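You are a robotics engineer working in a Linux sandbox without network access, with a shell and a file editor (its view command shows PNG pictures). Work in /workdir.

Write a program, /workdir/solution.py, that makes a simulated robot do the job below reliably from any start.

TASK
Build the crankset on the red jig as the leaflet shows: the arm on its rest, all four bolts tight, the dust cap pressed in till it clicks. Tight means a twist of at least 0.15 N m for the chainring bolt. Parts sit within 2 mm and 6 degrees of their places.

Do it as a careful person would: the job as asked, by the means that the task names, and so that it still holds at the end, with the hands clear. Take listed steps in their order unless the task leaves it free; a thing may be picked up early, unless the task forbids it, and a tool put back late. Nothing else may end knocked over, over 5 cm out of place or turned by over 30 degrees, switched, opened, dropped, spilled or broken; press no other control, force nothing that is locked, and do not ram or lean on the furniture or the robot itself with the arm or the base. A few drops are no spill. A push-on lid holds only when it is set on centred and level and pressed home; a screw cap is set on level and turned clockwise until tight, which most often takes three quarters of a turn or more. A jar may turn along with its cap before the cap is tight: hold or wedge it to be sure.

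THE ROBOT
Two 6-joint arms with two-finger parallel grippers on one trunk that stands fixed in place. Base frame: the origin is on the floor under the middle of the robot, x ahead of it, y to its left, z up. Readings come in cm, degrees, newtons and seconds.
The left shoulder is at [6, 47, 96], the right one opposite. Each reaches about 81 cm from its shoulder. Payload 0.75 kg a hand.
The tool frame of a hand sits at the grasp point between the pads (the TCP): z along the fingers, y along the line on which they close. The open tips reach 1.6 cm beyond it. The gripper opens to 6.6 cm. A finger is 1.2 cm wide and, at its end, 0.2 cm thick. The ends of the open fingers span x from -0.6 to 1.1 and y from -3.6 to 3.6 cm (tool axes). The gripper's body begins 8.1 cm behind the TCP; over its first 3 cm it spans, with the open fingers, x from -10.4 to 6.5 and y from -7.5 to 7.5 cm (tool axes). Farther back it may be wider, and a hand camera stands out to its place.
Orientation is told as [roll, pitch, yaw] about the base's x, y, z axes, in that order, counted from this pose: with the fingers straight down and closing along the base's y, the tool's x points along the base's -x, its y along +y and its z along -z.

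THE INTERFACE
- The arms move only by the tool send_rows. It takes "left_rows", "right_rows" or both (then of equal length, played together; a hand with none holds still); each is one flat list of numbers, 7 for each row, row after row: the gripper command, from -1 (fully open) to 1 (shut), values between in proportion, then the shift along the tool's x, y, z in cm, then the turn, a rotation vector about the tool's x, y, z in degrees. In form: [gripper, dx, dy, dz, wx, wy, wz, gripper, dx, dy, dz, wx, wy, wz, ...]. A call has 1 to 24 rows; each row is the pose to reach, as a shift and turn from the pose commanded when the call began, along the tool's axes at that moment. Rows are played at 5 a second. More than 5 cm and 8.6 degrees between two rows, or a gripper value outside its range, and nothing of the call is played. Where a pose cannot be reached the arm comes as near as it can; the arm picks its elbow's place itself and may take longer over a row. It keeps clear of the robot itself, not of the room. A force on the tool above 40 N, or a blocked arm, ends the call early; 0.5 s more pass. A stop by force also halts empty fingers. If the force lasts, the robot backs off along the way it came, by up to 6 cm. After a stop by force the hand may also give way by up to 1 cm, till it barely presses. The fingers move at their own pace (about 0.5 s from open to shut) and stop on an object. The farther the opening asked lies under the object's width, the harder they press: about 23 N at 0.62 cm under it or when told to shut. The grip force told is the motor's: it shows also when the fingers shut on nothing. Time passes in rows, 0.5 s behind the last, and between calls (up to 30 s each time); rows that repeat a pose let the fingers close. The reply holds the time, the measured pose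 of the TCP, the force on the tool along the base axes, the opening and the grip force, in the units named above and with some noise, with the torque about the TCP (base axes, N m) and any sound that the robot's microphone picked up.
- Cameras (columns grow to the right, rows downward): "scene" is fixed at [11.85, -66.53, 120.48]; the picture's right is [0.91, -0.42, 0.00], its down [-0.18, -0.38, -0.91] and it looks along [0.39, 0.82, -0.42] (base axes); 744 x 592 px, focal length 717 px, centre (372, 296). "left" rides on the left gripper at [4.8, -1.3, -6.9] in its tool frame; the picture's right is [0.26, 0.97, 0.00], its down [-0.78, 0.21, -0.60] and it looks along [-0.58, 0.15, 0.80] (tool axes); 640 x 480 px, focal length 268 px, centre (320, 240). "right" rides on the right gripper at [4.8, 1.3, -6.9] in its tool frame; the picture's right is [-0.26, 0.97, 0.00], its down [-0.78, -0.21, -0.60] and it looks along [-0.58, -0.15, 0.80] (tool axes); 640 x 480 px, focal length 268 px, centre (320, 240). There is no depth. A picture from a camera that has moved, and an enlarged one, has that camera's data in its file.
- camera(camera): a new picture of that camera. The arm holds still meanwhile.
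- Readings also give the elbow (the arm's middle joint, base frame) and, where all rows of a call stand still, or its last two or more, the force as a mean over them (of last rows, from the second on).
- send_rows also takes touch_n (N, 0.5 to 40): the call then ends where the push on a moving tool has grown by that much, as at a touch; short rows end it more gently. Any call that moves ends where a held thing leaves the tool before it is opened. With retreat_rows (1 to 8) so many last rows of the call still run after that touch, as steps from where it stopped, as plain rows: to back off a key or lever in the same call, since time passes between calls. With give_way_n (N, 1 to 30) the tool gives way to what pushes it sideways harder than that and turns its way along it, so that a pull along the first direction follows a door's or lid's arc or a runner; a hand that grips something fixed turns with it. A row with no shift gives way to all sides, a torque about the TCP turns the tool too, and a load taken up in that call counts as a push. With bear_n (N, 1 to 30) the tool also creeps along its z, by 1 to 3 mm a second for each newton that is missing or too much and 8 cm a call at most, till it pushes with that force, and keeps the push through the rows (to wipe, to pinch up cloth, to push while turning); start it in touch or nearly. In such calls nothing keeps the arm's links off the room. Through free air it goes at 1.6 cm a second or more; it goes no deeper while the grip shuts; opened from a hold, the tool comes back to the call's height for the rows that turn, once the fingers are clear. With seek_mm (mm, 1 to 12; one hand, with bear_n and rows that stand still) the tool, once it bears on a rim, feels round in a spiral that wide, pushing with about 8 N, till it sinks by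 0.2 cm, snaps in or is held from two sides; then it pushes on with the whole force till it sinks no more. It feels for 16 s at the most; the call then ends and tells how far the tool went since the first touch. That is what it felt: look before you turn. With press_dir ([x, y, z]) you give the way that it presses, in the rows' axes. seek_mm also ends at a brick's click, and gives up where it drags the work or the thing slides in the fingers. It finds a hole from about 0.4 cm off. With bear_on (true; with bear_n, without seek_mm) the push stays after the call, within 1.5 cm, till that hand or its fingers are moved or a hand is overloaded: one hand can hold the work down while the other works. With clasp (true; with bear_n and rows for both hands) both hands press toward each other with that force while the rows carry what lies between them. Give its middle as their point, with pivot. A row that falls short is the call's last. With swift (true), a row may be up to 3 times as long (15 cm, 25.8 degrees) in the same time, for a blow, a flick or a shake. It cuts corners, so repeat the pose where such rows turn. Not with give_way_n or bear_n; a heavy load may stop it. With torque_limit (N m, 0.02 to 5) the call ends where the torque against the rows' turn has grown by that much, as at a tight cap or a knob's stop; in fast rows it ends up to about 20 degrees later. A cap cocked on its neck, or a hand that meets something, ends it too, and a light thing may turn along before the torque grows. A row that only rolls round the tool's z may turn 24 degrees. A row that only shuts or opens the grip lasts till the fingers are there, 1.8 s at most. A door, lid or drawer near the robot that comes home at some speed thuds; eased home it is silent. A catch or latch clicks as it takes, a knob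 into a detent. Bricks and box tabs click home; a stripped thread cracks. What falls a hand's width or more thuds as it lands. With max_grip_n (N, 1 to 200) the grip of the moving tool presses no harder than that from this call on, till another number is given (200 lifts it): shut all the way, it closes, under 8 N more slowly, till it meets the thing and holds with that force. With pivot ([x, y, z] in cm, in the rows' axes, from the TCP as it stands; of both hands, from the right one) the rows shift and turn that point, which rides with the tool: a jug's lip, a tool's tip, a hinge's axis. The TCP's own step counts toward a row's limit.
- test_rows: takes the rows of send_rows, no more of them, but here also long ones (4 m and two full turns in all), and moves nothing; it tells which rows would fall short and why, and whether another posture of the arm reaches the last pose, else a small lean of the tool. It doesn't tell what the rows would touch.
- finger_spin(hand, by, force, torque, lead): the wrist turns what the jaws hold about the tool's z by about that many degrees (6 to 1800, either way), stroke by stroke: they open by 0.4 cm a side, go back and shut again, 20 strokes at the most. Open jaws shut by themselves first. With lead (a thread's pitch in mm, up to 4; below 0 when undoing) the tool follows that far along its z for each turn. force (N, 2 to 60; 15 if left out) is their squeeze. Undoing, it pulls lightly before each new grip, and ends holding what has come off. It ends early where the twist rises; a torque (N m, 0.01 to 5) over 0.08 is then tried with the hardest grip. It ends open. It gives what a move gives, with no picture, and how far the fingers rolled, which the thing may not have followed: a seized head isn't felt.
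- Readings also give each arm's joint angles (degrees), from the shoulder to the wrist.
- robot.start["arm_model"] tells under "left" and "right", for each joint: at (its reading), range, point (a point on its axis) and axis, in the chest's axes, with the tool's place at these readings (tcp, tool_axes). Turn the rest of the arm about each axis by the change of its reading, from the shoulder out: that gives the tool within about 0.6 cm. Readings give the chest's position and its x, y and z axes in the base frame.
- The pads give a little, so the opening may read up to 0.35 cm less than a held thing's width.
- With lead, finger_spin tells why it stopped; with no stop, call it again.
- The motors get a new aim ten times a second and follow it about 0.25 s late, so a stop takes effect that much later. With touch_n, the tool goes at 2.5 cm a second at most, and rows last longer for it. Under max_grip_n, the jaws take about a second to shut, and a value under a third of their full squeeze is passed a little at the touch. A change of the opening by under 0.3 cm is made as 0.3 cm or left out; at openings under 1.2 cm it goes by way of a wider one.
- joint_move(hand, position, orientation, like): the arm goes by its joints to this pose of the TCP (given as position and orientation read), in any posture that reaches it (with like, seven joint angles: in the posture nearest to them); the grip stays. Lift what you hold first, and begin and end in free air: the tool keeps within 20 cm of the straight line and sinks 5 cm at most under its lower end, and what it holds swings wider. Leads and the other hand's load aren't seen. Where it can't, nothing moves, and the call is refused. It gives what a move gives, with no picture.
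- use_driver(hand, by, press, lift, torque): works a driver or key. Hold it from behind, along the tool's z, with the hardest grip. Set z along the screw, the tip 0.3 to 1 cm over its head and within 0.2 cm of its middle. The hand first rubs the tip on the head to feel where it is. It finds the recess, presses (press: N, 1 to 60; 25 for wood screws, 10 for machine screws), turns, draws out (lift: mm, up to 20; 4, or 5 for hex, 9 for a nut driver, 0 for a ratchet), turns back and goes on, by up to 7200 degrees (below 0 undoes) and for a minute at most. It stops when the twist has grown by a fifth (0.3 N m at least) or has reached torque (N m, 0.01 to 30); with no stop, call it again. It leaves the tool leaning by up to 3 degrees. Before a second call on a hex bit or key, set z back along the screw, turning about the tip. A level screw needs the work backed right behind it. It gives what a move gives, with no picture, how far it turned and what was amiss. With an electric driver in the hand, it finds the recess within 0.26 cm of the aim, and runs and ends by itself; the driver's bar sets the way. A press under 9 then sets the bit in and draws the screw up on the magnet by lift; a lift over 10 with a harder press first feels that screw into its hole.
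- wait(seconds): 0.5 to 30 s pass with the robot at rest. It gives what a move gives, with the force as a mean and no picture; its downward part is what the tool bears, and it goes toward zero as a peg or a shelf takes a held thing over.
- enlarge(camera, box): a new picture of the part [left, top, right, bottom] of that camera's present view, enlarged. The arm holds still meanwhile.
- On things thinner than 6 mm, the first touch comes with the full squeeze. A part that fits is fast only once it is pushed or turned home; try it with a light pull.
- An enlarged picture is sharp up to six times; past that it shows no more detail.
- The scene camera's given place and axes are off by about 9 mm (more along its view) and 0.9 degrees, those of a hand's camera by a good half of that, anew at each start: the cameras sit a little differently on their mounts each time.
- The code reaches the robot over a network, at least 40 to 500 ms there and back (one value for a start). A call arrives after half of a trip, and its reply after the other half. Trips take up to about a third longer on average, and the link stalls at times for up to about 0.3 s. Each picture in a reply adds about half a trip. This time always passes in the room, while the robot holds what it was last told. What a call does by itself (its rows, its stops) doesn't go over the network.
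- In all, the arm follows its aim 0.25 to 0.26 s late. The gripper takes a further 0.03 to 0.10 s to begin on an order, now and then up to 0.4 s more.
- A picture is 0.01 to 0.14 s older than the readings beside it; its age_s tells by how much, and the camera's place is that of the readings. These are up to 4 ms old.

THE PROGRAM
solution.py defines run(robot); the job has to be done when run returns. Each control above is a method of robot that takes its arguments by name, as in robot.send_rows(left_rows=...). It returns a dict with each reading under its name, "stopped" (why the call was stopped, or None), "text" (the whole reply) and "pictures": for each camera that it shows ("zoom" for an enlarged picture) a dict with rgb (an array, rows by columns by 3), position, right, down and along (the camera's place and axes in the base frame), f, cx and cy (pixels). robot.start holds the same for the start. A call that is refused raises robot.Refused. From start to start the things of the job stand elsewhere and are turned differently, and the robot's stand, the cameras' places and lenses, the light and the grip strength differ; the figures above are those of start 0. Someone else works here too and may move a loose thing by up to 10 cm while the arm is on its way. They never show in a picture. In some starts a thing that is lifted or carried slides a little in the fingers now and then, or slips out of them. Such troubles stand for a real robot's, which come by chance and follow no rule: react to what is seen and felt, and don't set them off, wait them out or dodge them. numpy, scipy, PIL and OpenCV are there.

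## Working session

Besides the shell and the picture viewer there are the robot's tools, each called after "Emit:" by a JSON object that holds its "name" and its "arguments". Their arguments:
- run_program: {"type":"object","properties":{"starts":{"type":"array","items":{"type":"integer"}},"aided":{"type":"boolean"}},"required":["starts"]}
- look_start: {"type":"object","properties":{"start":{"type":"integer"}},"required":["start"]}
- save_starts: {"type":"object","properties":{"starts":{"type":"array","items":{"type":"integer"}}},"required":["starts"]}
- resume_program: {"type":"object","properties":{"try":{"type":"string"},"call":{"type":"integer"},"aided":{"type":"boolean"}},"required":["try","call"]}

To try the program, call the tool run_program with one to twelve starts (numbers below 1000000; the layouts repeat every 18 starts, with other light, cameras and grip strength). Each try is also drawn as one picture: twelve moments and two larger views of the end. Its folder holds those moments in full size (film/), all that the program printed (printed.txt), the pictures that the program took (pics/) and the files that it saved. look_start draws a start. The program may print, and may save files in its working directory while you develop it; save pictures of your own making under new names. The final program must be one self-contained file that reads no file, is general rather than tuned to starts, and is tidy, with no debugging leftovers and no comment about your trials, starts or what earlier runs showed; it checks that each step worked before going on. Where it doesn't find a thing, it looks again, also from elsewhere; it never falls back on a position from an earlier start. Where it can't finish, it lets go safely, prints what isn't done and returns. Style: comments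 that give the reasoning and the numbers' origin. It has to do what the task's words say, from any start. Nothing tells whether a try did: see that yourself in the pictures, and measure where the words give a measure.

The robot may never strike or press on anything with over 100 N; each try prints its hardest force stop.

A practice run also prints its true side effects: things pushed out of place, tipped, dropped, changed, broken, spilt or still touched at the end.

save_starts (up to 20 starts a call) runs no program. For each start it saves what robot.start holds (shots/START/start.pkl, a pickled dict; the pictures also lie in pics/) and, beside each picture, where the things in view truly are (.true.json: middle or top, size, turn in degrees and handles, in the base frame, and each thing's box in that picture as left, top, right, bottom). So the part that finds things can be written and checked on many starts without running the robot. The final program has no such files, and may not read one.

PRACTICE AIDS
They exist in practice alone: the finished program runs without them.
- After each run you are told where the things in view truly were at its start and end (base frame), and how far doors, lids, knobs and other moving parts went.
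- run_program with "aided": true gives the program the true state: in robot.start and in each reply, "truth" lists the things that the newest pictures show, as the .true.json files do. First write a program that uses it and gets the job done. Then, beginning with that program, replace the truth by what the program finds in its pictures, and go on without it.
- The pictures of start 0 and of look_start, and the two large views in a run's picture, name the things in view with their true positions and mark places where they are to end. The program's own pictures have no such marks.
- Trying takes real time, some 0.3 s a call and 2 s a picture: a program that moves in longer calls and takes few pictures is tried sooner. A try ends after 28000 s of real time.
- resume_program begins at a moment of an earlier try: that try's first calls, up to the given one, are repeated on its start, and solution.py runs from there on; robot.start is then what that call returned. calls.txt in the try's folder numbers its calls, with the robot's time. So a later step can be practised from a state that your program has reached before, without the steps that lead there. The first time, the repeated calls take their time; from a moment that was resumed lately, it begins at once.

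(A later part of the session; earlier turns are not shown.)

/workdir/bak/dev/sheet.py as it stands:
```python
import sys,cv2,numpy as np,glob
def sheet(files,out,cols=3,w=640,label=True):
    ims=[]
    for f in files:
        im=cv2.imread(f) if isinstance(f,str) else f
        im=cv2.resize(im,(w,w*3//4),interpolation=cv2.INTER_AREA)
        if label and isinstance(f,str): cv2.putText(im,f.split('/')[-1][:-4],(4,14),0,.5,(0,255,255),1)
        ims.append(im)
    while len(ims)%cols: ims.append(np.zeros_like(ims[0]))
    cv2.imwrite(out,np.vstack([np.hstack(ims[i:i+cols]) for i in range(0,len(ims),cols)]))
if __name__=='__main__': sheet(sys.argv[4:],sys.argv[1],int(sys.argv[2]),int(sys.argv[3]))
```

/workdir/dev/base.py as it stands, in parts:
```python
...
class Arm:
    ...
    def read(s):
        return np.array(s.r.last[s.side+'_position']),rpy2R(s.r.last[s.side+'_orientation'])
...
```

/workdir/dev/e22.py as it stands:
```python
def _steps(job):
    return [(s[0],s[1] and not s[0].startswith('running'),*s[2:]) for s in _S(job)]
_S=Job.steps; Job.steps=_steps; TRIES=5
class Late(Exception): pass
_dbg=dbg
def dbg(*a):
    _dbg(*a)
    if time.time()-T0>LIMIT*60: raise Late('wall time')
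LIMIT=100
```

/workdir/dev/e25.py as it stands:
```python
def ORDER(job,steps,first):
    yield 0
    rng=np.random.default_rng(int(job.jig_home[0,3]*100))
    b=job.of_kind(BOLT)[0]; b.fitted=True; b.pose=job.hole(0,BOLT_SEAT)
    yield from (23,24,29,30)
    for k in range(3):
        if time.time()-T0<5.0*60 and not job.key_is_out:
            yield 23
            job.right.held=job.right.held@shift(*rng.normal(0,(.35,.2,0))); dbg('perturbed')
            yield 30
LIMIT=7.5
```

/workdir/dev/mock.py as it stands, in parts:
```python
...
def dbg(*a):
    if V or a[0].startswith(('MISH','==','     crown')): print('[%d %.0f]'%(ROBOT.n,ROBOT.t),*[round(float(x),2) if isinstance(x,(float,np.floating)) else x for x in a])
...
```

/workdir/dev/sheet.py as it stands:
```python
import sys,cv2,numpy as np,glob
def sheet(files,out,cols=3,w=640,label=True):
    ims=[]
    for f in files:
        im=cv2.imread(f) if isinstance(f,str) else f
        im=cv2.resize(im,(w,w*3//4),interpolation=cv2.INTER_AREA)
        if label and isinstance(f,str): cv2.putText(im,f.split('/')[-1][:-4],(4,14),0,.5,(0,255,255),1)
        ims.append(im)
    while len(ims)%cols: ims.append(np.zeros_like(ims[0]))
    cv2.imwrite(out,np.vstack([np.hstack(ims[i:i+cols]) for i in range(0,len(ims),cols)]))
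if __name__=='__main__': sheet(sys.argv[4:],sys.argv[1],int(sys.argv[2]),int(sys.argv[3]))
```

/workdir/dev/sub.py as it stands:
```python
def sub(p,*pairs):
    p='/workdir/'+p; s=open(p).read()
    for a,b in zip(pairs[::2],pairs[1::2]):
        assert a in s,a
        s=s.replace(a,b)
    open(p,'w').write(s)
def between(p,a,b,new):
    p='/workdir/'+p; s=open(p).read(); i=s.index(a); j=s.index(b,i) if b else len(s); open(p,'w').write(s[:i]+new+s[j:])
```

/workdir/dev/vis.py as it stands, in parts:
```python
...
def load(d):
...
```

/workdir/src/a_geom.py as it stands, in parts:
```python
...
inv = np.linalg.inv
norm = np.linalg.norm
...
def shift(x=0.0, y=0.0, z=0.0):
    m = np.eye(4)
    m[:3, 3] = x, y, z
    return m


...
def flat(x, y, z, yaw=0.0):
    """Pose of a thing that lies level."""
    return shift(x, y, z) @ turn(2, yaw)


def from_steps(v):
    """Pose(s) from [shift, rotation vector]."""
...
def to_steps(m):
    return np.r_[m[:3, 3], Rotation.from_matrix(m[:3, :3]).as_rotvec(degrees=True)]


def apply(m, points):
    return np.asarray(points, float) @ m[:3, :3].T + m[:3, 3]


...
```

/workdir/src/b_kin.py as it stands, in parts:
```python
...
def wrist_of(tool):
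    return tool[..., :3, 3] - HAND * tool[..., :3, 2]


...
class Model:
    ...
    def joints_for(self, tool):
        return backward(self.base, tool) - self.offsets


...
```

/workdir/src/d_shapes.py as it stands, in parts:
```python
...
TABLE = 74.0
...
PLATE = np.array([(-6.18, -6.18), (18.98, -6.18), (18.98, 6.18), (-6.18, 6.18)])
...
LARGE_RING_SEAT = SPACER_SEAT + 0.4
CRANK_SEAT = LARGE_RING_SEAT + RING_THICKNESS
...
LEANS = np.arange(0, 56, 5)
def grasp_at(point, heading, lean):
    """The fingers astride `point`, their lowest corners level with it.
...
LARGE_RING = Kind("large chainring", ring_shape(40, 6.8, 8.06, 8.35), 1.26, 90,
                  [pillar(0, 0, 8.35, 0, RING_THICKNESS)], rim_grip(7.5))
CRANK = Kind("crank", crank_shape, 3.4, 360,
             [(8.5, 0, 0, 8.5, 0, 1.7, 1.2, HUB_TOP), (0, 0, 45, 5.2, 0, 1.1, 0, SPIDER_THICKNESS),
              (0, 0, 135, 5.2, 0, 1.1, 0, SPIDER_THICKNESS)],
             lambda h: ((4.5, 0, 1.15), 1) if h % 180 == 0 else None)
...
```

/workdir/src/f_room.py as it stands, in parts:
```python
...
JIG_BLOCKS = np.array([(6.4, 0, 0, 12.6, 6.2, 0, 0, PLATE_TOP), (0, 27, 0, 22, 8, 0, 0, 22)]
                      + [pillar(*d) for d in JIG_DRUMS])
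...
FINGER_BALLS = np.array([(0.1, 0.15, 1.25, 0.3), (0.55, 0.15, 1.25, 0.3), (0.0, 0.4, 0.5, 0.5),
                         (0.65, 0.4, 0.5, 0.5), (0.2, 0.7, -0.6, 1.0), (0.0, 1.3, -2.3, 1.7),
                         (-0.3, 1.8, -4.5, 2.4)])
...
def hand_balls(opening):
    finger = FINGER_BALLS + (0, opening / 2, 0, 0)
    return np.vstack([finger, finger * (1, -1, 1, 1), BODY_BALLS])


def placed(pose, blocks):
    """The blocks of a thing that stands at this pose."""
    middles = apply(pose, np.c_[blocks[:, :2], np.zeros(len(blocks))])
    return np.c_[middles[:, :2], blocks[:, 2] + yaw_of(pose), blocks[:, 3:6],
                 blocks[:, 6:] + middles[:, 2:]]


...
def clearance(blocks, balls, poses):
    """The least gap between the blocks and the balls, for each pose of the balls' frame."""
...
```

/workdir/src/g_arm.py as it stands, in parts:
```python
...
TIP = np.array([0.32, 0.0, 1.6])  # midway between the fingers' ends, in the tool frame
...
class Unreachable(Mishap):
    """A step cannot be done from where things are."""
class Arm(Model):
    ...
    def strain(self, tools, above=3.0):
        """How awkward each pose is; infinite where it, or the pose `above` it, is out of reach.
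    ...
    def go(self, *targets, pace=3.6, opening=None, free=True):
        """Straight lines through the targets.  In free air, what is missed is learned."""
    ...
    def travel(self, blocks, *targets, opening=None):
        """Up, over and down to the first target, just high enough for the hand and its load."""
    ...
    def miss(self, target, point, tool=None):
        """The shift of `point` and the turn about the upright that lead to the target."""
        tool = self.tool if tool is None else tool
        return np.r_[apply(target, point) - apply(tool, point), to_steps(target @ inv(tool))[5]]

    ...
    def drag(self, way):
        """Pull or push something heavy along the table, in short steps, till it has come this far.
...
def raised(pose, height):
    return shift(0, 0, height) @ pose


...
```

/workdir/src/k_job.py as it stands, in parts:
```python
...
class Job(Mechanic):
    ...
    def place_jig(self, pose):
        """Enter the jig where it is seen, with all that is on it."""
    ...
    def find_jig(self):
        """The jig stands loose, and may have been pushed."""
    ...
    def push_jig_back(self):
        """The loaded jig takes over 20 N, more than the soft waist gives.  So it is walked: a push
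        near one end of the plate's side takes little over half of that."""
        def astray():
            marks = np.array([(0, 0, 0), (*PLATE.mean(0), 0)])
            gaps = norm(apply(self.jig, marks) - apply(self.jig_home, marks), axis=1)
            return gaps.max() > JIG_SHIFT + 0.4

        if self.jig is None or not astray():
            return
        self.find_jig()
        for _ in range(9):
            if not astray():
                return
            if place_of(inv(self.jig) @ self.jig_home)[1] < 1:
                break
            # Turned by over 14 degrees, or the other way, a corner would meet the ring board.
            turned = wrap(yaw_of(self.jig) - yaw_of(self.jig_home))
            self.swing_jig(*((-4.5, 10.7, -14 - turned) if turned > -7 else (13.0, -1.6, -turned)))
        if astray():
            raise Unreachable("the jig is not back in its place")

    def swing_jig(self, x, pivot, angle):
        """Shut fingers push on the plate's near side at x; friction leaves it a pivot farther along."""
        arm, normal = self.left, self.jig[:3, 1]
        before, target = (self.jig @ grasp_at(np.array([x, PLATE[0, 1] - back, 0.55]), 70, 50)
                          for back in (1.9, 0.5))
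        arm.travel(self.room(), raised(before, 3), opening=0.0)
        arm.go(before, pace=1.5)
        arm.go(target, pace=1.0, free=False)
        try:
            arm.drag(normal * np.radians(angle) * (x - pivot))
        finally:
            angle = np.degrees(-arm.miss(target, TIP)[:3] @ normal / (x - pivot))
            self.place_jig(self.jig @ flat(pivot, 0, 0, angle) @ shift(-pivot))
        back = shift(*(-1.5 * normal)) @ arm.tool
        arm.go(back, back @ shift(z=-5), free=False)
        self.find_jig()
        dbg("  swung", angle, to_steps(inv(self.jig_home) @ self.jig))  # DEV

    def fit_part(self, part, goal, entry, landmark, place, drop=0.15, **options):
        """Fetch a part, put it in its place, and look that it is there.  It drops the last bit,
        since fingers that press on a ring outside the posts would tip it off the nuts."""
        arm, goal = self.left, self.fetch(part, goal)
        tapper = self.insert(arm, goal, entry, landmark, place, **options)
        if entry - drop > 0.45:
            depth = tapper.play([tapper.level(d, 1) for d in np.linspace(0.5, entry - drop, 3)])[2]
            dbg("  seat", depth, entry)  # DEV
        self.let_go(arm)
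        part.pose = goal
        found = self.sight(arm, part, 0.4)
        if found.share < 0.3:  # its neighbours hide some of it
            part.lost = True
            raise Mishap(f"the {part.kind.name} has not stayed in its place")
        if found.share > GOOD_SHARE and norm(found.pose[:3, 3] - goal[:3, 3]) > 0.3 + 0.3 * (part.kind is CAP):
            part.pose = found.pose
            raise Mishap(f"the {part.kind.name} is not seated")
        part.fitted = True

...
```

```bash
cd /workdir && grep -n "^PLATE\|^JIG_BLOCKS" -A2 src/*.py | cut -c1-170; grep -n "^LARGE_RING *=\|^SMALL_RING *=\|^CRANK *=" -A3 src/d_shapes.py | cut -c1-170; grep -n "^def grasp_at" -A6 src/*.py | cut -d- -f3-; grep -n "^def hand_balls" -A14 src/*.py | cut -d- -f3-; grep -n "def things" -A8 src/h_survey.py | cut -d- -f2-; cat > /tmp/t4.py <<'E'
exec(open('/workdir/dev/off.py').read())
class Rb: pass
rb=Rb(); rb.start=pickle.load(open('/workdir/shots/8/start.pkl','rb')); L=Arm(rb,'left')
home=flat(63,11.4,TABLE,-90)
for st in ((-3.3,-10.5,0,0,0,5),(-3.3,-7,0,0,0,-4),(-3.1,-4.5,0,0,0,-8)):
    jig=home@from_steps(np.array(st,float))
    things=np.vstack([placed(raised(jig,z),k.blocks) for k,z in((LARGE_RING,LARGE_RING_SEAT),(CRANK,CRANK_SEAT))])
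    for x in (-4.5,13):
        H=np.arange(50,131,10)
        T=jig@np.array([[grasp_at(np.array([x,PLATE[0,1],0.55]),h,l) for l in LEANS] for h in H])
        S=np.max([L.strain(shift(*(d*jig[:3,1]))@T,3*(d<0)) for d in(-1.9,0,3.5)],0); C=clearance(things,hand_balls(0),T)
        cost=S+np.where(C>0,0,np.inf)
        print(st,x,'clear by lean',C[2].round(1)); print('   strain h70',S[2].round(1)); i,j=np.unravel_index(np.argmin(cost),cost.shape); print('   best',H[i],LEANS[j],cost.min().round(1),L.joints_for(T[i,j]).round())
E
python3 /tmp/t4.py
```

```text
src/d_shapes.py:10:PLATE = np.array([(-6.18, -6.18), (18.98, -6.18), (18.98, 6.18), (-6.18, 6.18)])
src/d_shapes.py:11:PLATE_TOP, POST_TOP, POST_RADIUS = 1.16, 4.2, 1.205
src/d_shapes.py-12-POCKET_FLATS = 1.44
src/d_shapes.py-13-REST_X, REST_TOP = 14.5, 6.3
--
src/f_room.py:9:JIG_BLOCKS = np.array([(6.4, 0, 0, 12.6, 6.2, 0, 0, PLATE_TOP), (0, 27, 0, 22, 8, 0, 0, 22)]
src/f_room.py-10-                      + [pillar(*d) for d in JIG_DRUMS])
src/f_room.py-11-
319:SMALL_RING = Kind("small chainring", ring_shape(32, 5.5, 6.45, 6.74), 0.95, 90,
320-                  [pillar(0, 0, 6.74, 0, RING_THICKNESS)], rim_grip(6.05))
321:LARGE_RING = Kind("large chainring", ring_shape(40, 6.8, 8.06, 8.35), 1.26, 90,
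322-                  [pillar(0, 0, 8.35, 0, RING_THICKNESS)], rim_grip(7.5))
323:CRANK = Kind("crank", crank_shape, 3.4, 360,
324-             [(8.5, 0, 0, 8.5, 0, 1.7, 1.2, HUB_TOP), (0, 0, 45, 5.2, 0, 1.1, 0, SPIDER_THICKNESS),
325-              (0, 0, 135, 5.2, 0, 1.1, 0, SPIDER_THICKNESS)],
326-             lambda h: ((4.5, 0, 1.15), 1) if h % 180 == 0 else None)
src/d_shapes.py:255:def grasp_at(point, heading, lean):
    """The fingers astride `point`, their lowest corners level with it.

    A finger's end runs from x = -0.15 to 0.8.  Leaning, the part goes toward the lower corner.
    """
    sine = np.sin(np.radians(lean))
    drop = (0.475 - 0.4 * abs(sine)) * abs(sine)
src/f_room.py:39:def hand_balls(opening):
    finger = FINGER_BALLS + (0, opening / 2, 0, 0)
    return np.vstack([finger, finger * (1, -1, 1, 1), BODY_BALLS])


def placed(pose, blocks):
    """The blocks of a thing that stands at this pose."""
    middles = apply(pose, np.c_[blocks[:, :2], np.zeros(len(blocks))])
    return np.c_[middles[:, :2], blocks[:, 2] + yaw_of(pose), blocks[:, 3:6],
                 blocks[:, 6:] + middles[:, 2:]]


def widened(blocks, margin):
    return blocks + (0, 0, 0, 0, 0, margin, -2, 2)

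88:    def things(self, without=None):
        """The blocks of all that stands on the slabs, but for parts in hand and one more."""
        skip = (without, self.left.load, self.right.load, *self.overlooked)
        return np.vstack([self.fixtures] + [placed(p.pose, p.kind.blocks) for p in self.parts
                                            if p not in skip and not p.lost])

    def room(self, without=None):
        return np.vstack([self.slabs, ROBOT_BLOCKS, self.things(without)])

(-3.3, -10.5, 0, 0, 0, 5) -4.5 clear by lean [-1.3 -1.3 -1.3 -1.3 -1.3 -1.2 -0.9 -0.6 -0.3  0.   0.3  0.7]
   strain h70 [0.  0.1 0.1 0.1 0.9 2.3 4.1 inf inf inf inf inf]
   best 50 0 inf [-35.  43.  82.  -0.  54.  -0.]
(-3.3, -10.5, 0, 0, 0, 5) 13 clear by lean [-0.4  0.1  0.6  1.2  1.8  1.8  1.6  1.4  1.2  1.   0.9  0.8]
   strain h70 [inf inf inf inf 2.  1.  0.6 0.8 1.3 1.8 2.5 inf]
   best 50 25 0.3 [-50.  52.  68.  11.  36. -22.]
(-3.3, -7, 0, 0, 0, -4) -4.5 clear by lean [-1.3 -1.3 -1.3 -1.3 -1.3 -1.2 -0.9 -0.6 -0.3  0.   0.3  0.7]
   strain h70 [0.2 0.  0.  0.  0.6 2.4 inf inf inf inf inf inf]
   best 50 0 inf [-32.  48.  72.   0.  59.  12.]
(-3.3, -7, 0, 0, 0, -4) 13 clear by lean [-0.4  0.1  0.6  1.2  1.8  1.8  1.6  1.4  1.2  1.   0.9  0.8]
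   strain h70 [inf inf inf inf 2.1 0.9 0.4 1.1 2.2 3.2 inf inf]
   best 70 30 0.4 [-51.  52.  70.  24.  33. -44.]
(-3.1, -4.5, 0, 0, 0, -8) -4.5 clear by lean [-1.3 -1.3 -1.3 -1.3 -1.3 -1.2 -0.9 -0.6 -0.3  0.   0.3  0.7]
   strain h70 [1.7 0.5 0.  0.  0.2 1.7 inf inf inf inf inf inf]
   best 50 0 inf [-30.  53.  63.   0.  64.  18.]
(-3.1, -4.5, 0, 0, 0, -8) 13 clear by lean [-0.4  0.1  0.6  1.2  1.8  1.8  1.6  1.4  1.2  1.   0.9  0.8]
   strain h70 [inf inf inf inf inf 1.4 0.5 1.3 3.  4.5 inf inf]
   best 60 30 0.5 [-46.  52.  70.   9.  28. -15.]
```

```bash
cd /workdir && cat > /tmp/t4.py <<'E'
exec(open('/workdir/dev/off.py').read())
class Rb: pass
rb=Rb(); rb.start=pickle.load(open('/workdir/shots/8/start.pkl','rb')); L=Arm(rb,'left')
home=flat(63,11.4,TABLE,-90)
print(FINGER_BALLS)
for st in ((-3.3,-10.5,0,0,0,5),(-3.3,-7,0,0,0,-4),(-3.1,-4.5,0,0,0,-3)):
    jig=home@from_steps(np.array(st,float))
    things=np.vstack([placed(raised(jig,z),k.blocks) for k,z in((LARGE_RING,LARGE_RING_SEAT),(CRANK,CRANK_SEAT))])
    for x in (-5.6,-5.2):
        H=np.arange(0,131,10)
        T=jig@np.array([[grasp_at(np.array([x,PLATE[0,1]-0.4,0.55]),h,l) for l in LEANS] for h in H])
        S=np.max([L.strain(shift(*(d*jig[:3,1]))@T,3*(d<0)) for d in(-1.5,0,3.5)],0); C=clearance(things,hand_balls(0),T)
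        for lim in (-0.25,0,0.2):
            cost=S+np.where(C>lim,0,np.inf); i,j=np.unravel_index(np.argmin(cost),cost.shape); print(st[1],x,lim,'best',H[i],LEANS[j],cost.min().round(1),C[i,j].round(2),L.joints_for(T[i,j]).round())
E
python3 /tmp/t4.py
```

```text
[[ 0.1   0.15  1.25  0.3 ]
 [ 0.55  0.15  1.25  0.3 ]
 [ 0.    0.4   0.5   0.5 ]
 [ 0.65  0.4   0.5   0.5 ]
 [ 0.2   0.7  -0.6   1.  ]
 [ 0.    1.3  -2.3   1.7 ]
 [-0.3   1.8  -4.5   2.4 ]]
-10.5 -5.6 -0.25 best 90 40 2.7 -0.14 [ -47.   36.  112.   81.   31. -124.]
-10.5 -5.6 0 best 0 0 inf -1.27 [-35.  42.  86.  -0.  52.  50.]
-10.5 -5.6 0.2 best 0 0 inf -1.27 [-35.  42.  86.  -0.  52.  50.]
-10.5 -5.2 -0.25 best 100 50 3.0 -0.11 [ -53.   41.  108.   83.   46. -138.]
-10.5 -5.2 0 best 0 0 inf -1.4 [-35.  42.  85.   0.  53.  50.]
-10.5 -5.2 0.2 best 0 0 inf -1.4 [-35.  42.  85.   0.  53.  50.]
-7 -5.6 -0.25 best 40 25 1.6 -0.24 [-26.  37. 100. -30.  23.  53.]
-7 -5.6 0 best 20 40 2.3 0.18 [-18.  40. 102. -71.  34. 115.]
-7 -5.6 0.2 best 0 55 2.6 0.38 [-11.  50.  91. -71.  59. 133.]
-7 -5.2 -0.25 best 20 40 2.3 -0.09 [-19.  40. 102. -71.  34. 115.]
-7 -5.2 0 best 0 55 2.6 0.02 [-12.  50.  90. -71.  59. 133.]
-7 -5.2 0.2 best 10 50 2.7 0.23 [-14.  45.  98. -76.  48. 130.]
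-4.5 -5.6 -0.25 best 40 25 1.0 -0.24 [-26.  40.  94. -26.  26.  49.]
-4.5 -5.6 0 best 20 40 2.0 0.18 [-18.  42.  96. -66.  35. 110.]
-4.5 -5.6 0.2 best 0 55 2.4 0.38 [-11.  53.  84. -69.  60. 129.]
-4.5 -5.2 -0.25 best 20 40 2.0 -0.09 [-18.  43.  96. -66.  35. 109.]
-4.5 -5.2 0 best 0 55 2.5 0.02 [-12.  53.  84. -69.  60. 128.]
-4.5 -5.2 0.2 best 10 50 2.6 0.23 [-14.  47.  92. -74.  48. 126.]
```

```bash
cd /workdir && cat > /tmp/t4.py <<'E'
exec(open('/workdir/dev/off.py').read())
class Rb: pass
rb=Rb(); rb.start=pickle.load(open('/workdir/shots/8/start.pkl','rb')); L=Arm(rb,'left')
home=flat(63,11.4,TABLE,-90)
for st in ((-3.3,-10.5,0,0,0,6),(-3.3,-7,0,0,0,-4),(-3.1,-5,0,0,0,-10),(-3.1,-4.5,0,0,0,-3)):
    jig=home@from_steps(np.array(st,float))
    things=np.vstack([placed(raised(jig,z),k.blocks) for k,z in((LARGE_RING,LARGE_RING_SEAT),(CRANK,CRANK_SEAT))])
    for x,h,l in ((-5.2,90,50),(-5.2,100,50),(-5.0,95,50),(13,60,30),(13,70,30)):
        T=jig@grasp_at(np.array([x,PLATE[0,1]-0.4,0.55]),h,l)
        P=[raised(shift(*(-1.5*jig[:3,1]))@T,3),T,shift(*(3.5*jig[:3,1]))@T,shift(*(2*jig[:3,1]))@T@shift(z=-5)]
        b=hand_balls(0); low=(apply(T,b[:,:3])[:,2]-b[:,3])[14:].min()-TABLE
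        print(st[1],x,h,'clear',clearance(things,b,T).round(2),'body',low.round(1),[tuple(L.joints_for(p)[3:5].round().astype(int).tolist()) for p in P],round(max(norm(wrist_of(p)-L.base) for p in P),1))
E
python3 /tmp/t4.py
```

```text
-10.5 -5.2 90 clear 0.33 body 1.1 [(-90, -41), (-85, -41), (-84, -38), (90, 42)] 40.2
-10.5 -5.2 100 clear -0.11 body 1.1 [(77, 48), (81, 47), (82, 45), (76, 49)] 42.6
-10.5 -5.0 95 clear 0.12 body 1.1 [(83, 45), (88, 43), (88, 41), (82, 45)] 41.6
-10.5 13 60 clear 1.48 body 4.4 [(26, 35), (26, 33), (22, 36), (24, 35)] 54.5
-10.5 13 70 clear 1.65 body 4.4 [(30, 42), (30, 40), (27, 42), (29, 42)] 55.4
-7 -5.2 90 clear 0.33 body 1.1 [(-70, -32), (-65, -32), (-68, -29), (-70, -32)] 41.1
-7 -5.2 100 clear -0.11 body 1.1 [(-87, -38), (-83, -37), (-86, -35), (-89, -38)] 42.9
-7 -5.0 95 clear 0.12 body 1.1 [(-79, -35), (-75, -34), (-78, -32), (-81, -35)] 42.1
-7 13 60 clear 1.48 body 4.4 [(17, 29), (16, 28), (12, 32), (14, 30)] 54.3
-7 13 70 clear 1.65 body 4.4 [(25, 34), (25, 32), (20, 36), (23, 35)] 54.9
-5 -5.2 90 clear 0.33 body 1.1 [(-57, -26), (-52, -27), (-57, -23), (-57, -26)] 42.2
-5 -5.2 100 clear -0.11 body 1.1 [(-77, -32), (-73, -32), (-78, -29), (-79, -32)] 43.7
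-5 -5.0 95 clear 0.12 body 1.1 [(-68, -29), (-63, -29), (-69, -26), (-69, -29)] 43.0
-5 13 60 clear 1.48 body 4.4 [(9, 27), (8, 26), (4, 31), (6, 29)] 54.4
-5 13 70 clear 1.65 body 4.4 [(20, 30), (19, 29), (15, 34), (17, 32)] 54.8
-4.5 -5.2 90 clear 0.33 body 1.1 [(-74, -30), (-69, -30), (-73, -27), (-74, -31)] 43.2
-4.5 -5.2 100 clear -0.11 body 1.1 [(90, 37), (-86, -36), (-90, -35), (88, 38)] 45.1
-4.5 -5.0 95 clear 0.12 body 1.1 [(-83, -34), (-79, -33), (-83, -31), (-84, -34)] 44.2
-4.5 13 60 clear 1.48 body 4.4 [(14, 33), (14, 31), (10, 37), (12, 34)] 56.5
-4.5 13 70 clear 1.65 body 4.4 [(22, 37), (22, 36), (18, 41), (20, 38)] 57.0
```

```bash
cd /workdir && python3 - <<'E'
exec(open('dev/sub.py').read())
between('src/k_job.py','    def swing_jig(self','    def fit_part(self','''    def swing_jig(self, x, pivot, angle):
        """Shut fingers push on the plate's near side at x; friction leaves it a pivot farther along.
        They lean so as to get under the rings, but not so that the wrist comes straight."""
        arm, normal, balls = self.left, self.jig[:3, 1], hand_balls(0.0)
        way = self.jig[:3, :3] @ (-PLATE[0, 1], x - pivot, 0) * np.radians(angle)
        tools = self.jig @ np.array([grasp_at(np.array([x, PLATE[0, 1] - 0.6, 0.55]), heading, lean)
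                                     for heading in range(0, 121, 5) for lean in LEANS[:-1]])
        cost = (np.maximum(arm.strain(shift(*(-1.4 * normal)) @ tools), arm.strain(shift(*way) @ tools))
                + 10 * (0.1 - clearance(self.room(), balls[balls[:, 3] > 1.5], tools)).clip(0))
        if not np.isfinite(cost.min()):
            raise Unreachable("the jig's side cannot be reached")
        target = tools[np.argmin(cost)]
        dbg("  push", np.array(divmod(np.argmin(cost), len(LEANS) - 1)) * 5, cost.min(), arm.joints_for(target))  # DEV
        before = shift(*(-1.4 * normal)) @ target
        arm.travel(self.room(), raised(before, 3), opening=0.0)
        arm.go(before, pace=1.5)
        arm.go(target, pace=1.0, free=False)
        try:
            arm.drag(way)
        finally:
            angle *= -arm.miss(target, TIP)[:3] @ way / (way @ way)
            self.place_jig(self.jig @ flat(pivot, 0, 0, angle) @ shift(-pivot))
        back = shift(*(-1.5 * normal)) @ arm.tool
        arm.go(back, back @ shift(z=-5), free=False)
        self.find_jig()
        dbg("  swung", angle, to_steps(inv(self.jig_home) @ self.jig))  # DEV

''')
sub('src/k_job.py','(-4.5, 10.7, -14 - turned)','(-5.3, 10.7, -14 - turned)')
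E
J=9,-4 python3 dev/mock.py 034_start9 23 v 2>&1 | grep -i "push\|swung\|MISHAP\|Error\|end\|Trace" | tail -12 | cut -c1-200; cat > /tmp/t4.py <<'E'
exec(open('/workdir/dev/off.py').read())
class Rb: pass
rb=Rb(); rb.start=pickle.load(open('/workdir/shots/8/start.pkl','rb')); arm=Arm(rb,'left')
home=flat(63,11.4,TABLE,-90)
for st in ((-3.3,-10.5,0,0,0,6),(-3.3,-10.5,0,0,0,0),(-3.3,-7,0,0,0,-4),(-3.1,-5,0,0,0,-10),(-3.1,-4.5,0,0,0,-3)):
    jig=home@from_steps(np.array(st,float)); turned=st[5]
    room=np.vstack([placed(raised(jig,z),k.blocks) for k,z in((LARGE_RING,LARGE_RING_SEAT),(CRANK,CRANK_SEAT))]+[placed(jig,JIG_BLOCKS)])
    x,pivot,angle=(-5.3, 10.7, -14 - turned) if turned > -7 else (13.0, -1.6, -turned)
    normal,balls=jig[:3,1],hand_balls(0.)
    way = jig[:3, :3] @ (-PLATE[0, 1], x - pivot, 0) * np.radians(angle)
    tools = jig @ np.array([grasp_at(np.array([x, PLATE[0, 1] - 0.6, 0.55]), heading, lean) for heading in range(0, 121, 5) for lean in LEANS[:-1]])
    C=clearance(room, balls[balls[:, 3] > 1.5], tools)
    cost = (np.maximum(arm.strain(shift(*(-1.4 * normal)) @ tools), arm.strain(shift(*way) @ tools)) + 10 * (0.1 - C).clip(0))
    i=np.argmin(cost); print(st,way,np.array(divmod(i,len(LEANS)-1))*5,cost[i].round(1),C[i].round(2),arm.joints_for(tools[i]).round())
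E
python3 /tmp/t4.py; dev/mk.sh dev/main.py dev/e22.py dev/e25.py
```

```text
[102 146] == pushing the jig back
[104 148]   push [95 45] 3.44 [ -55.5    37.27  112.41   82.31   40.74 -133.76]
[123 169]   swung -14.19 [ -3.81  -6.32   0.     0.     0.   -14.19]
[123 169]   push [60 25] 0.08 [-53.56  47.07  78.87   6.9   31.77 -15.8 ]
[141 185]   swung 14.08 [-3.76 -5.93  0.    0.    0.   -0.11]
[141 185]   push [100  50] 2.9 [ -54.7    41.98  105.43   81.85   46.65 -134.68]
[160 207]   swung -14.19 [ -3.43  -3.3    0.     0.     0.   -14.3 ]
[160 207]   push [70 30] 0.34 [-53.33  49.47  75.76  19.51  29.99 -35.36]
[178 224]   swung 14.08 [-3.38 -2.92  0.    0.    0.   -0.23]
end 179 227.29999999999777
(-3.3, -10.5, 0, 0, 0, 6) [ 5.33  2.73 -0.  ] [95 45] 3.4 0.05 [ -51.   38.  110.   81.   39. -132.]
(-3.3, -10.5, 0, 0, 0, 0) [ 3.91  1.51 -0.  ] [ 5 50] 3.1 0.17 [-16.  41. 108. -82.  46. 138.]
(-3.3, -7, 0, 0, 0, -4) [ 2.86  0.88 -0.  ] [20 40] 2.5 0.08 [-19.  40. 102. -71.  34. 115.]
(-3.1, -5, 0, 0, 0, -10) [ 2.32 -1.5   0.  ] [55 25] 0.3 1.26 [-46.  52.  69.   1.  34.  -1.]
(-3.1, -4.5, 0, 0, 0, -3) [ 3.13  1.02 -0.  ] [20 40] 2.2 0.08 [-18.  42.  97. -67.  35. 110.]
```

Emit:
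{"name": "run_program", "arguments": {"starts": [15,9,10,2], "aided": true}}

```text
start 15: the program ran to its end; ended at 173 s after 95 calls; force stops 0; side effects: none; picture: runs/037_start15/film.png
truly, at the start (base frame, cm): small chainring middle [53.3, 43.0, 77.0], turned -83.0 degrees; large chainring middle [50.9, 61.3, 77.0], turned -83.0 degrees; crank middle [57.1, -12.7, 77.8], turned -90.0 degrees; sleeve nut middle [45.8, 14.5, 74.8], turned -20.0 degrees; chainring spacer middle [48.9, -14.5, 76.9], turned -90.0 degrees; sleeve nut middle [52.5, -34.3, 74.8], turned -179.0 degrees; chainring spacer middle [48.9, -18.5, 76.9], turned -90.0 degrees; sleeve nut middle [42.3, -36.1, 74.8], turned -161.0 degrees; chainring spacer middle [48.9, -22.5, 76.9], turned -90.0 degrees; sleeve nut middle [44.6, -16.4, 76.5], turned 124.0 degrees; chainring spacer middle [48.9, -26.5, 76.9], turned -90.0 degrees; dust cap middle [39.7, -15.3, 74.6], turned 128.0 degrees; chainring bolt middle [44.7, -2.5, 76.9], turned -90.0 degrees; chainring bolt middle [44.7, -6.5, 76.9], turned -90.0 degrees; chainring bolt middle [48.9, -2.5, 76.9], turned -90.0 degrees; chainring bolt middle [48.9, -6.5, 76.9], turned -90.0 degrees
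truly, at the end (base frame, cm): small chainring middle [53.3, 43.0, 77.0], turned -83.0 degrees; large chainring middle [50.9, 61.3, 77.0], turned -83.0 degrees; crank middle [57.1, -12.7, 77.8], turned -90.0 degrees; sleeve nut middle [45.8, 14.5, 74.8], turned -20.0 degrees; chainring spacer middle [48.9, -14.5, 76.9], turned -90.0 degrees; sleeve nut middle [52.5, -34.3, 74.8], turned -179.0 degrees; chainring spacer middle [48.9, -18.5, 76.9], turned -90.0 degrees; sleeve nut middle [42.3, -36.1, 74.8], turned -161.0 degrees; chainring spacer middle [48.9, -22.5, 76.9], turned -90.0 degrees; sleeve nut middle [44.6, -16.4, 76.5], turned 124.0 degrees; chainring spacer middle [48.9, -26.5, 76.9], turned -90.0 degrees; dust cap middle [39.7, -15.3, 74.6], turned 128.0 degrees; chainring bolt middle [44.7, -2.5, 76.9], turned -90.0 degrees; chainring bolt middle [44.7, -6.5, 76.9], turned -90.0 degrees; chainring bolt middle [48.9, -2.5, 76.9], turned -90.0 degrees; chainring bolt middle [48.9, -6.5, 76.9], turned -90.0 degrees
DONE

start 9: the program ran to its end; ended at 218 s after 112 calls; force stops 0; side effects: crk key is still touched; picture: runs/037_start9/film.png
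truly, at the start (base frame, cm): small chainring middle [43.7, 32.6, 77.0], turned -84.0 degrees; large chainring middle [41.8, 50.9, 77.0], turned -84.0 degrees; crank middle [47.1, -22.8, 77.8], turned -90.0 degrees; sleeve nut middle [30.9, -16.7, 74.8], turned -10.0 degrees; chainring spacer middle [38.9, -24.5, 76.9], turned -90.0 degrees; sleeve nut middle [56.5, -8.4, 74.8], turned -8.0 degrees; chainring spacer middle [38.9, -28.5, 76.9], turned -90.0 degrees; sleeve nut middle [34.8, -28.5, 76.5], turned 69.0 degrees; chainring spacer middle [38.9, -32.5, 76.9], turned -90.0 degrees; sleeve nut middle [29.7, -41.6, 74.8], turned 43.0 degrees; chainring spacer middle [38.9, -36.5, 76.9], turned -90.0 degrees; dust cap middle [37.0, -7.3, 74.6], turned -45.0 degrees; chainring bolt middle [34.7, -12.5, 76.9], turned -90.0 degrees; chainring bolt middle [34.7, -16.5, 76.9], turned -90.0 degrees; chainring bolt middle [38.9, -12.5, 76.9], turned -90.0 degrees; chainring bolt middle [38.9, -16.5, 76.9], turned -90.0 degrees
truly, at the end (base frame, cm): small chainring middle [43.7, 32.6, 77.0], turned -84.0 degrees; large chainring middle [41.8, 50.9, 77.0], turned -84.0 degrees; crank middle [47.1, -22.8, 77.8], turned -90.0 degrees; sleeve nut middle [30.9, -16.7, 74.8], turned -10.0 degrees; chainring spacer middle [38.9, -24.5, 76.9], turned -90.0 degrees; sleeve nut middle [56.5, -8.4, 74.8], turned -8.0 degrees; chainring spacer middle [38.9, -28.5, 76.9], turned -90.0 degrees; sleeve nut middle [34.8, -28.5, 76.5], turned 69.0 degrees; chainring spacer middle [38.9, -32.5, 76.9], turned -90.0 degrees; sleeve nut middle [29.7, -41.6, 74.8], turned 43.0 degrees; chainring spacer middle [38.9, -36.5, 76.9], turned -90.0 degrees; dust cap middle [37.0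, -7.3, 74.6], turned -45.0 degrees; chainring bolt middle [34.7, -12.5, 76.9], turned -90.0 degrees; chainring bolt middle [34.7, -16.5, 76.9], turned -90.0 degrees; chainring bolt middle [38.9, -12.5, 76.9], turned -90.0 degrees; chainring bolt middle [38.9, -16.5, 76.9], turned -90.0 degrees
Trying again: the hex key's holder is not to be seen.
Trying again: the hex key's holder is not to be seen.
Trying again: the hex key's holder is not to be seen.
Trying again: the hex key's holder is not to be seen.
SKIP putting the hex key away the hex key's holder is not to be seen
DONE
Trying again: the hex key's holder is not to be seen.
Traceback (most recent call last):
  File "solution.py", line 2858, in run
    job.withdraw(); dbg('END')
    ~~~~~~~~~~~~^^
  File "solution.py", line 2793, in withdraw
    self.persist(action)
    ~~~~~~~~~~~~^^^^^^^^
  File "solution.py", line 2780, in persist
    return step(*arguments)
  File "solution.py", line 2241, in return_key
    mouth = self.see_holder()
  File "solution.py", line 2206, in see_holder
    dbg("  holder", found.share, to_steps(inv(mouth) @ found.pose), norm(view.camera[:3, 3] - mouth[:3, 3]))  # DEV
    ~~~^^^^^^^^^^^^^^^^^^^^^^^^^^^^^^^^^^^^^^^^^^^^^^^^^^^^^^^^^^^^^^^^^^^^^^^^^^^^^^^^^^^^^^^^^^^^^^^^^^^^^
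  File "solution.py", line 2870, in dbg
    if time.time()-T0>LIMIT*60: raise Late('wall time')
                                ^^^^^^^^^^^^^^^^^^^^^^^
<run_path>.Late: wall time

start 10: the program ran to its end; ended at 175 s after 113 calls; force stops 0; side effects: none; picture: runs/037_start10/film.png
truly, at the start (base frame, cm): small chainring middle [46.5, 26.9, 77.0], turned -88.0 degrees; large chainring middle [45.8, 45.3, 77.0], turned -88.0 degrees; crank middle [49.8, -30.0, 77.8], turned -89.0 degrees; sleeve nut middle [38.1, -13.2, 74.8], turned -62.0 degrees; chainring spacer middle [41.6, -31.9, 76.9], turned -89.0 degrees; sleeve nut middle [33.8, -22.6, 74.8], turned 139.0 degrees; chainring spacer middle [41.7, -35.9, 76.9], turned -89.0 degrees; sleeve nut middle [35.6, -38.2, 76.5], turned -78.0 degrees; chainring spacer middle [41.8, -39.9, 76.9], turned -89.0 degrees; sleeve nut middle [33.5, -9.9, 74.8], turned -22.0 degrees; chainring spacer middle [41.9, -43.9, 76.9], turned -89.0 degrees; dust cap middle [38.0, -7.1, 74.6], turned 103.0 degrees; chainring bolt middle [37.2, -20.0, 76.9], turned -89.0 degrees; chainring bolt middle [37.3, -24.0, 76.9], turned -89.0 degrees; chainring bolt middle [41.4, -19.9, 76.9], turned -89.0 degrees; chainring bolt middle [41.5, -23.9, 76.9], turned -89.0 degrees
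truly, at the end (base frame, cm): small chainring middle [46.5, 26.9, 77.0], turned -88.0 degrees; large chainring middle [45.8, 45.3, 77.0], turned -88.0 degrees; crank middle [49.8, -30.0, 77.8], turned -89.0 degrees; sleeve nut middle [38.1, -13.2, 74.8], turned -62.0 degrees; chainring spacer middle [41.6, -31.9, 76.9], turned -89.0 degrees; sleeve nut middle [33.8, -22.6, 74.8], turned 139.0 degrees; chainring spacer middle [41.7, -35.9, 76.9], turned -89.0 degrees; sleeve nut middle [35.6, -38.2, 76.5], turned -78.0 degrees; chainring spacer middle [41.8, -39.9, 76.9], turned -89.0 degrees; sleeve nut middle [33.5, -9.9, 74.8], turned -22.0 degrees; chainring spacer middle [41.9, -43.9, 76.9], turned -89.0 degrees; dust cap middle [38.0, -7.1, 74.6], turned 103.0 degrees; chainring bolt middle [37.2, -20.0, 76.9], turned -89.0 degrees; chainring bolt middle [37.3, -24.0, 76.9], turned -89.0 degrees; chainring bolt middle [41.4, -19.9, 76.9], turned -89.0 degrees; chainring bolt middle [41.5, -23.9, 76.9], turned -89.0 degrees
DONE

start 2: the program ran to its end; ended at 142 s after 82 calls; force stops 0; side effects: none; picture: runs/037_start2/film.png
truly, at the start (base frame, cm): small chainring middle [52.4, 44.4, 77.0], turned -85.0 degrees; large chainring middle [50.8, 62.7, 77.0], turned -85.0 degrees; crank middle [57.5, -7.3, 77.8], turned -92.0 degrees; sleeve nut middle [55.0, -29.5, 74.6], turned -21.0 degrees; chainring spacer middle [49.2, -8.7, 76.9], turned -92.0 degrees; sleeve nut middle [42.1, -29.3, 74.8], turned -89.0 degrees; chainring spacer middle [49.1, -12.7, 76.9], turned -92.0 degrees; sleeve nut middle [39.4, 11.9, 74.8], turned -114.0 degrees; chainring spacer middle [49.0, -16.7, 76.9], turned -92.0 degrees; sleeve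 nut middle [38.6, -9.4, 74.8], turned 44.0 degrees; chainring spacer middle [48.9, -20.7, 76.9], turned -92.0 degrees; dust cap middle [44.1, 11.3, 74.6], turned -58.0 degrees; chainring bolt middle [45.4, 3.4, 76.9], turned -92.0 degrees; chainring bolt middle [45.3, -0.6, 76.9], turned -92.0 degrees; chainring bolt middle [49.6, 3.2, 76.9], turned -92.0 degrees; chainring bolt middle [49.5, -0.8, 76.9], turned -92.0 degrees
truly, at the end (base frame, cm): small chainring middle [52.4, 44.4, 77.0], turned -85.0 degrees; large chainring middle [50.8, 62.7, 77.0], turned -85.0 degrees; crank middle [57.5, -7.3, 77.8], turned -92.0 degrees; sleeve nut middle [55.0, -29.5, 74.6], turned -21.0 degrees; chainring spacer middle [49.2, -8.7, 76.9], turned -92.0 degrees; sleeve nut middle [42.1, -29.3, 74.8], turned -89.0 degrees; chainring spacer middle [49.1, -12.7, 76.9], turned -92.0 degrees; sleeve nut middle [39.4, 11.9, 74.8], turned -114.0 degrees; chainring spacer middle [49.0, -16.7, 76.9], turned -92.0 degrees; sleeve nut middle [38.6, -9.4, 74.8], turned 44.0 degrees; chainring spacer middle [48.9, -20.7, 76.9], turned -92.0 degrees; dust cap middle [44.1, 11.3, 74.6], turned -58.0 degrees; chainring bolt middle [45.4, 3.4, 76.9], turned -92.0 degrees; chainring bolt middle [45.3, -0.6, 76.9], turned -92.0 degrees; chainring bolt middle [49.6, 3.2, 76.9], turned -92.0 degrees; chainring bolt middle [49.5, -0.8, 76.9], turned -92.0 degrees
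Trying again: the hex key's holder is not to be seen.
Trying again: the hex key's holder is not to be seen.
Trying again: the hex key's holder is not to be seen.
DONE
```

```bash
cd /workdir && for s in 15 10 2 9; do echo == $s; grep "holder\|  tip\|key tap\|key down\|MISHAP\|perturbed" runs/037_start$s/dbg.txt | cut -c1-120 | head -24; done; rm -f /tmp/a.png; python3 dev/sheet.py /tmp/a.png 4 400 $(for s in 15 10 2 9; do ls runs/037_start$s/v*holder.jpg | head -2; ls runs/037_start$s/v*tip.jpg 2>/dev/null | head -2; done)
```

```text
== 15
[49 99 4m]   holder 0.319 [ 0.76  0.19  0.   -0.02  0.   -0.  ] 36.207
[51 102 4m]   tip 0.791 [0.24 0.1  0.47] [-0.21  0.03  0.44]
[53 105 4m]   key tap 0.017 4.3 [ 0.42  0.03 -4.32 -0.24]
[54 105 4m]   tip 0.721 [-0.12 -0.03 -0.  ] [-0.07  0.24  0.38]
[55 107 4m]   key tap 0.015 4.3 [ 0.35  0.04 -4.32 -0.27]
[58 110 5m]   key tap -0.087 4.308 [ 0.22  0.01 -4.22  0.03]
[59 110 5m]   tip 0.674 [-0.05  0.11 -0.  ] [0.25 0.57 0.46]
[61 113 5m]   key tap -0.91 4.308 [ 0.36  0.06 -3.4   0.1 ]
[62 114 5m]   key down [ 0.11  0.09 -0.24  0.24]
[65 118 5m]   tip 0.605 [-0.03  0.14 -0.  ] [0.4  0.34 0.36]
[70 132 5m] perturbed
[73 138 5m]   holder 0.333 [ 0.74  0.21  0.   -0.02  0.01  0.  ] 36.189
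[75 140 6m]   tip 0.651 [-0.43  0.75  0.4 ] [0.31 0.01 0.6 ]
[77 144 6m]   key tap 0.232 4.3 [-0.6   0.72 -4.53 -0.37]
[78 144 6m]   tip 0.698 [ 0.64 -0.46  0.  ] [-0.61  2.95  0.13]
[80 148 6m]   key tap 0.103 4.416 [ 0.15  0.29 -4.52  0.22]
[81 148 6m]   tip 0.814 [-0.17 -0.03 -0.  ] [-0.06  0.41  0.43]
[82 150 6m]   key tap 0.078 4.416 [ 0.19  0.31 -4.49  0.3 ]
[88 156 6m]   key tap -0.964 4.495 [ 0.06  0.44 -3.53  0.1 ]
[89 158 6m]   key down [-0.12  0.36 -0.46  0.2 ]
[92 161 6m]   tip 0.651 [ 0.02  0.13 -0.  ] [0.37 0.53 0.35]
== 10
[49 92 4m]   holder 0.458 [-0.49  0.43  0.    0.    0.02 -0.  ] 49.691
[51 94 4m]   tip 0.721 [-0.31  0.62  0.37] [ 0.06  1.66 -0.4 ]
[53 97 4m]   key tap 0.207 4.3 [-0.44  0.87 -4.51 -0.21]
[54 97 4m]   tip 1.0 [ 0.63 -1.04 -0.  ] [-0.16  1.8  -0.27]
[57 101 4m]   key tap 0.085 4.404 [ 0.35 -0.15 -4.49  0.72]
[58 101 4m]   tip 0.907 [-0.16 -0.05 -0.  ] [ 0.1  -1.15 -0.36]
[59 102 4m]   key tap 0.073 4.404 [ 0.32 -0.15 -4.48  0.72]
[62 106 4m]   key tap -0.117 4.476 [ 0.05 -0.07 -4.36  0.91]
[63 106 4m]   tip 0.884 [-0.01  0.07 -0.  ] [ 0.17 -0.53 -0.43]
[66 109 5m]   key tap -1.112 4.476 [ 0.25 -0.1  -3.36  0.94]
[67 110 5m]   key down [-0.02 -0.1  -0.5  -0.17]
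[70 113 5m]   tip 0.907 [-0.07  0.05 -0.  ] [ 0.25 -0.59 -0.36]
[75 127 5m] perturbed
[78 133 5m]   holder 0.375 [-0.56  0.38  0.   -0.03  0.03  0.  ] 49.702
[80 135 5m]   tip 0.977 [-0.04  0.39  0.61] [ 0.05 -0.21 -0.35]
[82 138 5m]   key tap 0.239 4.3 [-0.32  0.43 -4.54  0.16]
[83 138 6m]   tip 0.814 [ 0.11  0.14 -0.  ] [ 0.02  0.84 -0.33]
[86 141 6m]   key tap 0.131 4.419 [-0.11  0.48 -4.55  0.23]
[87 141 6m]   tip 0.767 [-0.05  0.   -0.  ] [-0.08  0.68 -0.36]
[88 143 6m]   key tap 0.124 4.419 [-0.11  0.48 -4.54  0.12]
[91 146 6m]   key tap 0.005 4.539 [-0.17  0.54 -4.54  0.09]
[92 146 6m]   tip 0.744 [-0.05  0.   -0.  ] [-0.12  1.33 -0.37]
[93 147 6m]   key tap 0.003 4.539 [-0.32  0.57 -4.54  0.09]
[96 151 6m]   key tap 0.02 4.54 [-0.46  0.42 -4.56  0.13]
== 2
[49 85 3m]   holder 0.222 [ 0.24  0.09  0.   -0.04 -0.    0.  ] 36.301
[49 85 3m] MISHAP the hex key's holder is not to be seen 
[55 97 4m]   holder 0.208 [ 0.22  0.11  0.   -0.05  0.01  0.  ] 36.252
[55 97 4m] MISHAP the hex key's holder is not to be seen 
[61 108 4m]   holder 0.236 [ 0.18  0.1   0.   -0.04  0.02 -0.  ] 36.331
[61 108 4m] MISHAP the hex key's holder is not to be seen 
[67 120 5m]   holder 0.361 [ 0.18  0.03  0.   -0.04 -0.04 -0.  ] 36.303
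[69 122 5m]   tip 0.93 [0.11 0.08 0.5 ] [-0.44  0.33 -0.12]
[72 125 5m]   key tap -0.054 4.3 [ 0.23  0.15 -4.25 -0.04]
[73 125 5m]   tip 0.837 [ 0.02  0.07 -0.  ] [-0.26  1.12 -0.04]
[75 127 5m]   key tap -0.944 4.3 [ 0.43  0.28 -3.36 -0.  ]
[76 128 5m]   key down [ 0.07  0.2  -0.29 -0.17]
[79 131 5m]   tip 0.791 [ 0.05  0.12 -0.  ] [0.32 0.16 0.15]
== 9
[49 94 4m]   holder 0.306 [ 0.42 -0.3   0.   -0.02  0.01  0.  ] 38.709
[51 97 4m]   tip 0.895 [0.11 0.31 0.47] [0.2  0.03 0.03]
[53 100 4m]   key tap 0.089 4.3 [-0.07  0.15 -4.39 -0.5 ]
[54 100 4m]   tip 0.974 [ 0.24 -0.11 -0.  ] [-0.07  1.19 -0.06]
[57 104 4m]   key tap 0.085 4.344 [ 0.21  0.19 -4.43 -0.13]
[58 104 4m]   tip 0.895 [-0.06 -0.21 -0.  ] [-0.09  0.57  0.03]
[64 110 5m]   key tap -1.277 4.389 [ 0.34  0.11 -3.11 -0.13]
[65 112 5m]   key down [-0.05  0.11 -0.44  0.13]
[68 116 5m]   tip 0.895 [ 0.13  0.11 -0.  ] [ 0.15  0.   -0.04]
[73 130 5m] perturbed
[76 136 5m]   holder 0.278 [ 0.37 -0.26  0.   -0.01 -0.    0.  ] 38.684
[76 136 5m] MISHAP the hex key's holder is not to be seen 
[82 150 6m]   holder 0.264 [ 0.38 -0.3   0.   -0.02  0.02  0.  ] 38.732
[82 150 6m] MISHAP the hex key's holder is not to be seen 
[88 164 6m]   holder 0.278 [ 0.39 -0.27  0.   -0.02  0.01  0.  ] 38.741
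[88 164 6m] MISHAP the hex key's holder is not to be seen 
[94 177 6m]   holder 0.278 [ 0.42 -0.29  0.   -0.03  0.03 -0.  ] 38.786
[94 177 6m] MISHAP the hex key's holder is not to be seen 
[100 191 7m]   holder 0.292 [ 0.41 -0.29  0.   -0.02  0.02  0.  ] 38.736
[100 191 7m] MISHAP the hex key's holder is not to be seen 
[100 191 7m] SKIP the hex key's holder is not to be seen
[106 204 7m]   holder 0.264 [ 0.42 -0.28  0.   -0.02  0.01 -0.  ] 38.691
[106 204 7m] MISHAP the hex key's holder is not to be seen 
[112 218 8m]   holder 0.292 [ 0.42 -0.31  0.   -0.02  0.   -0.  ] 38.756
```

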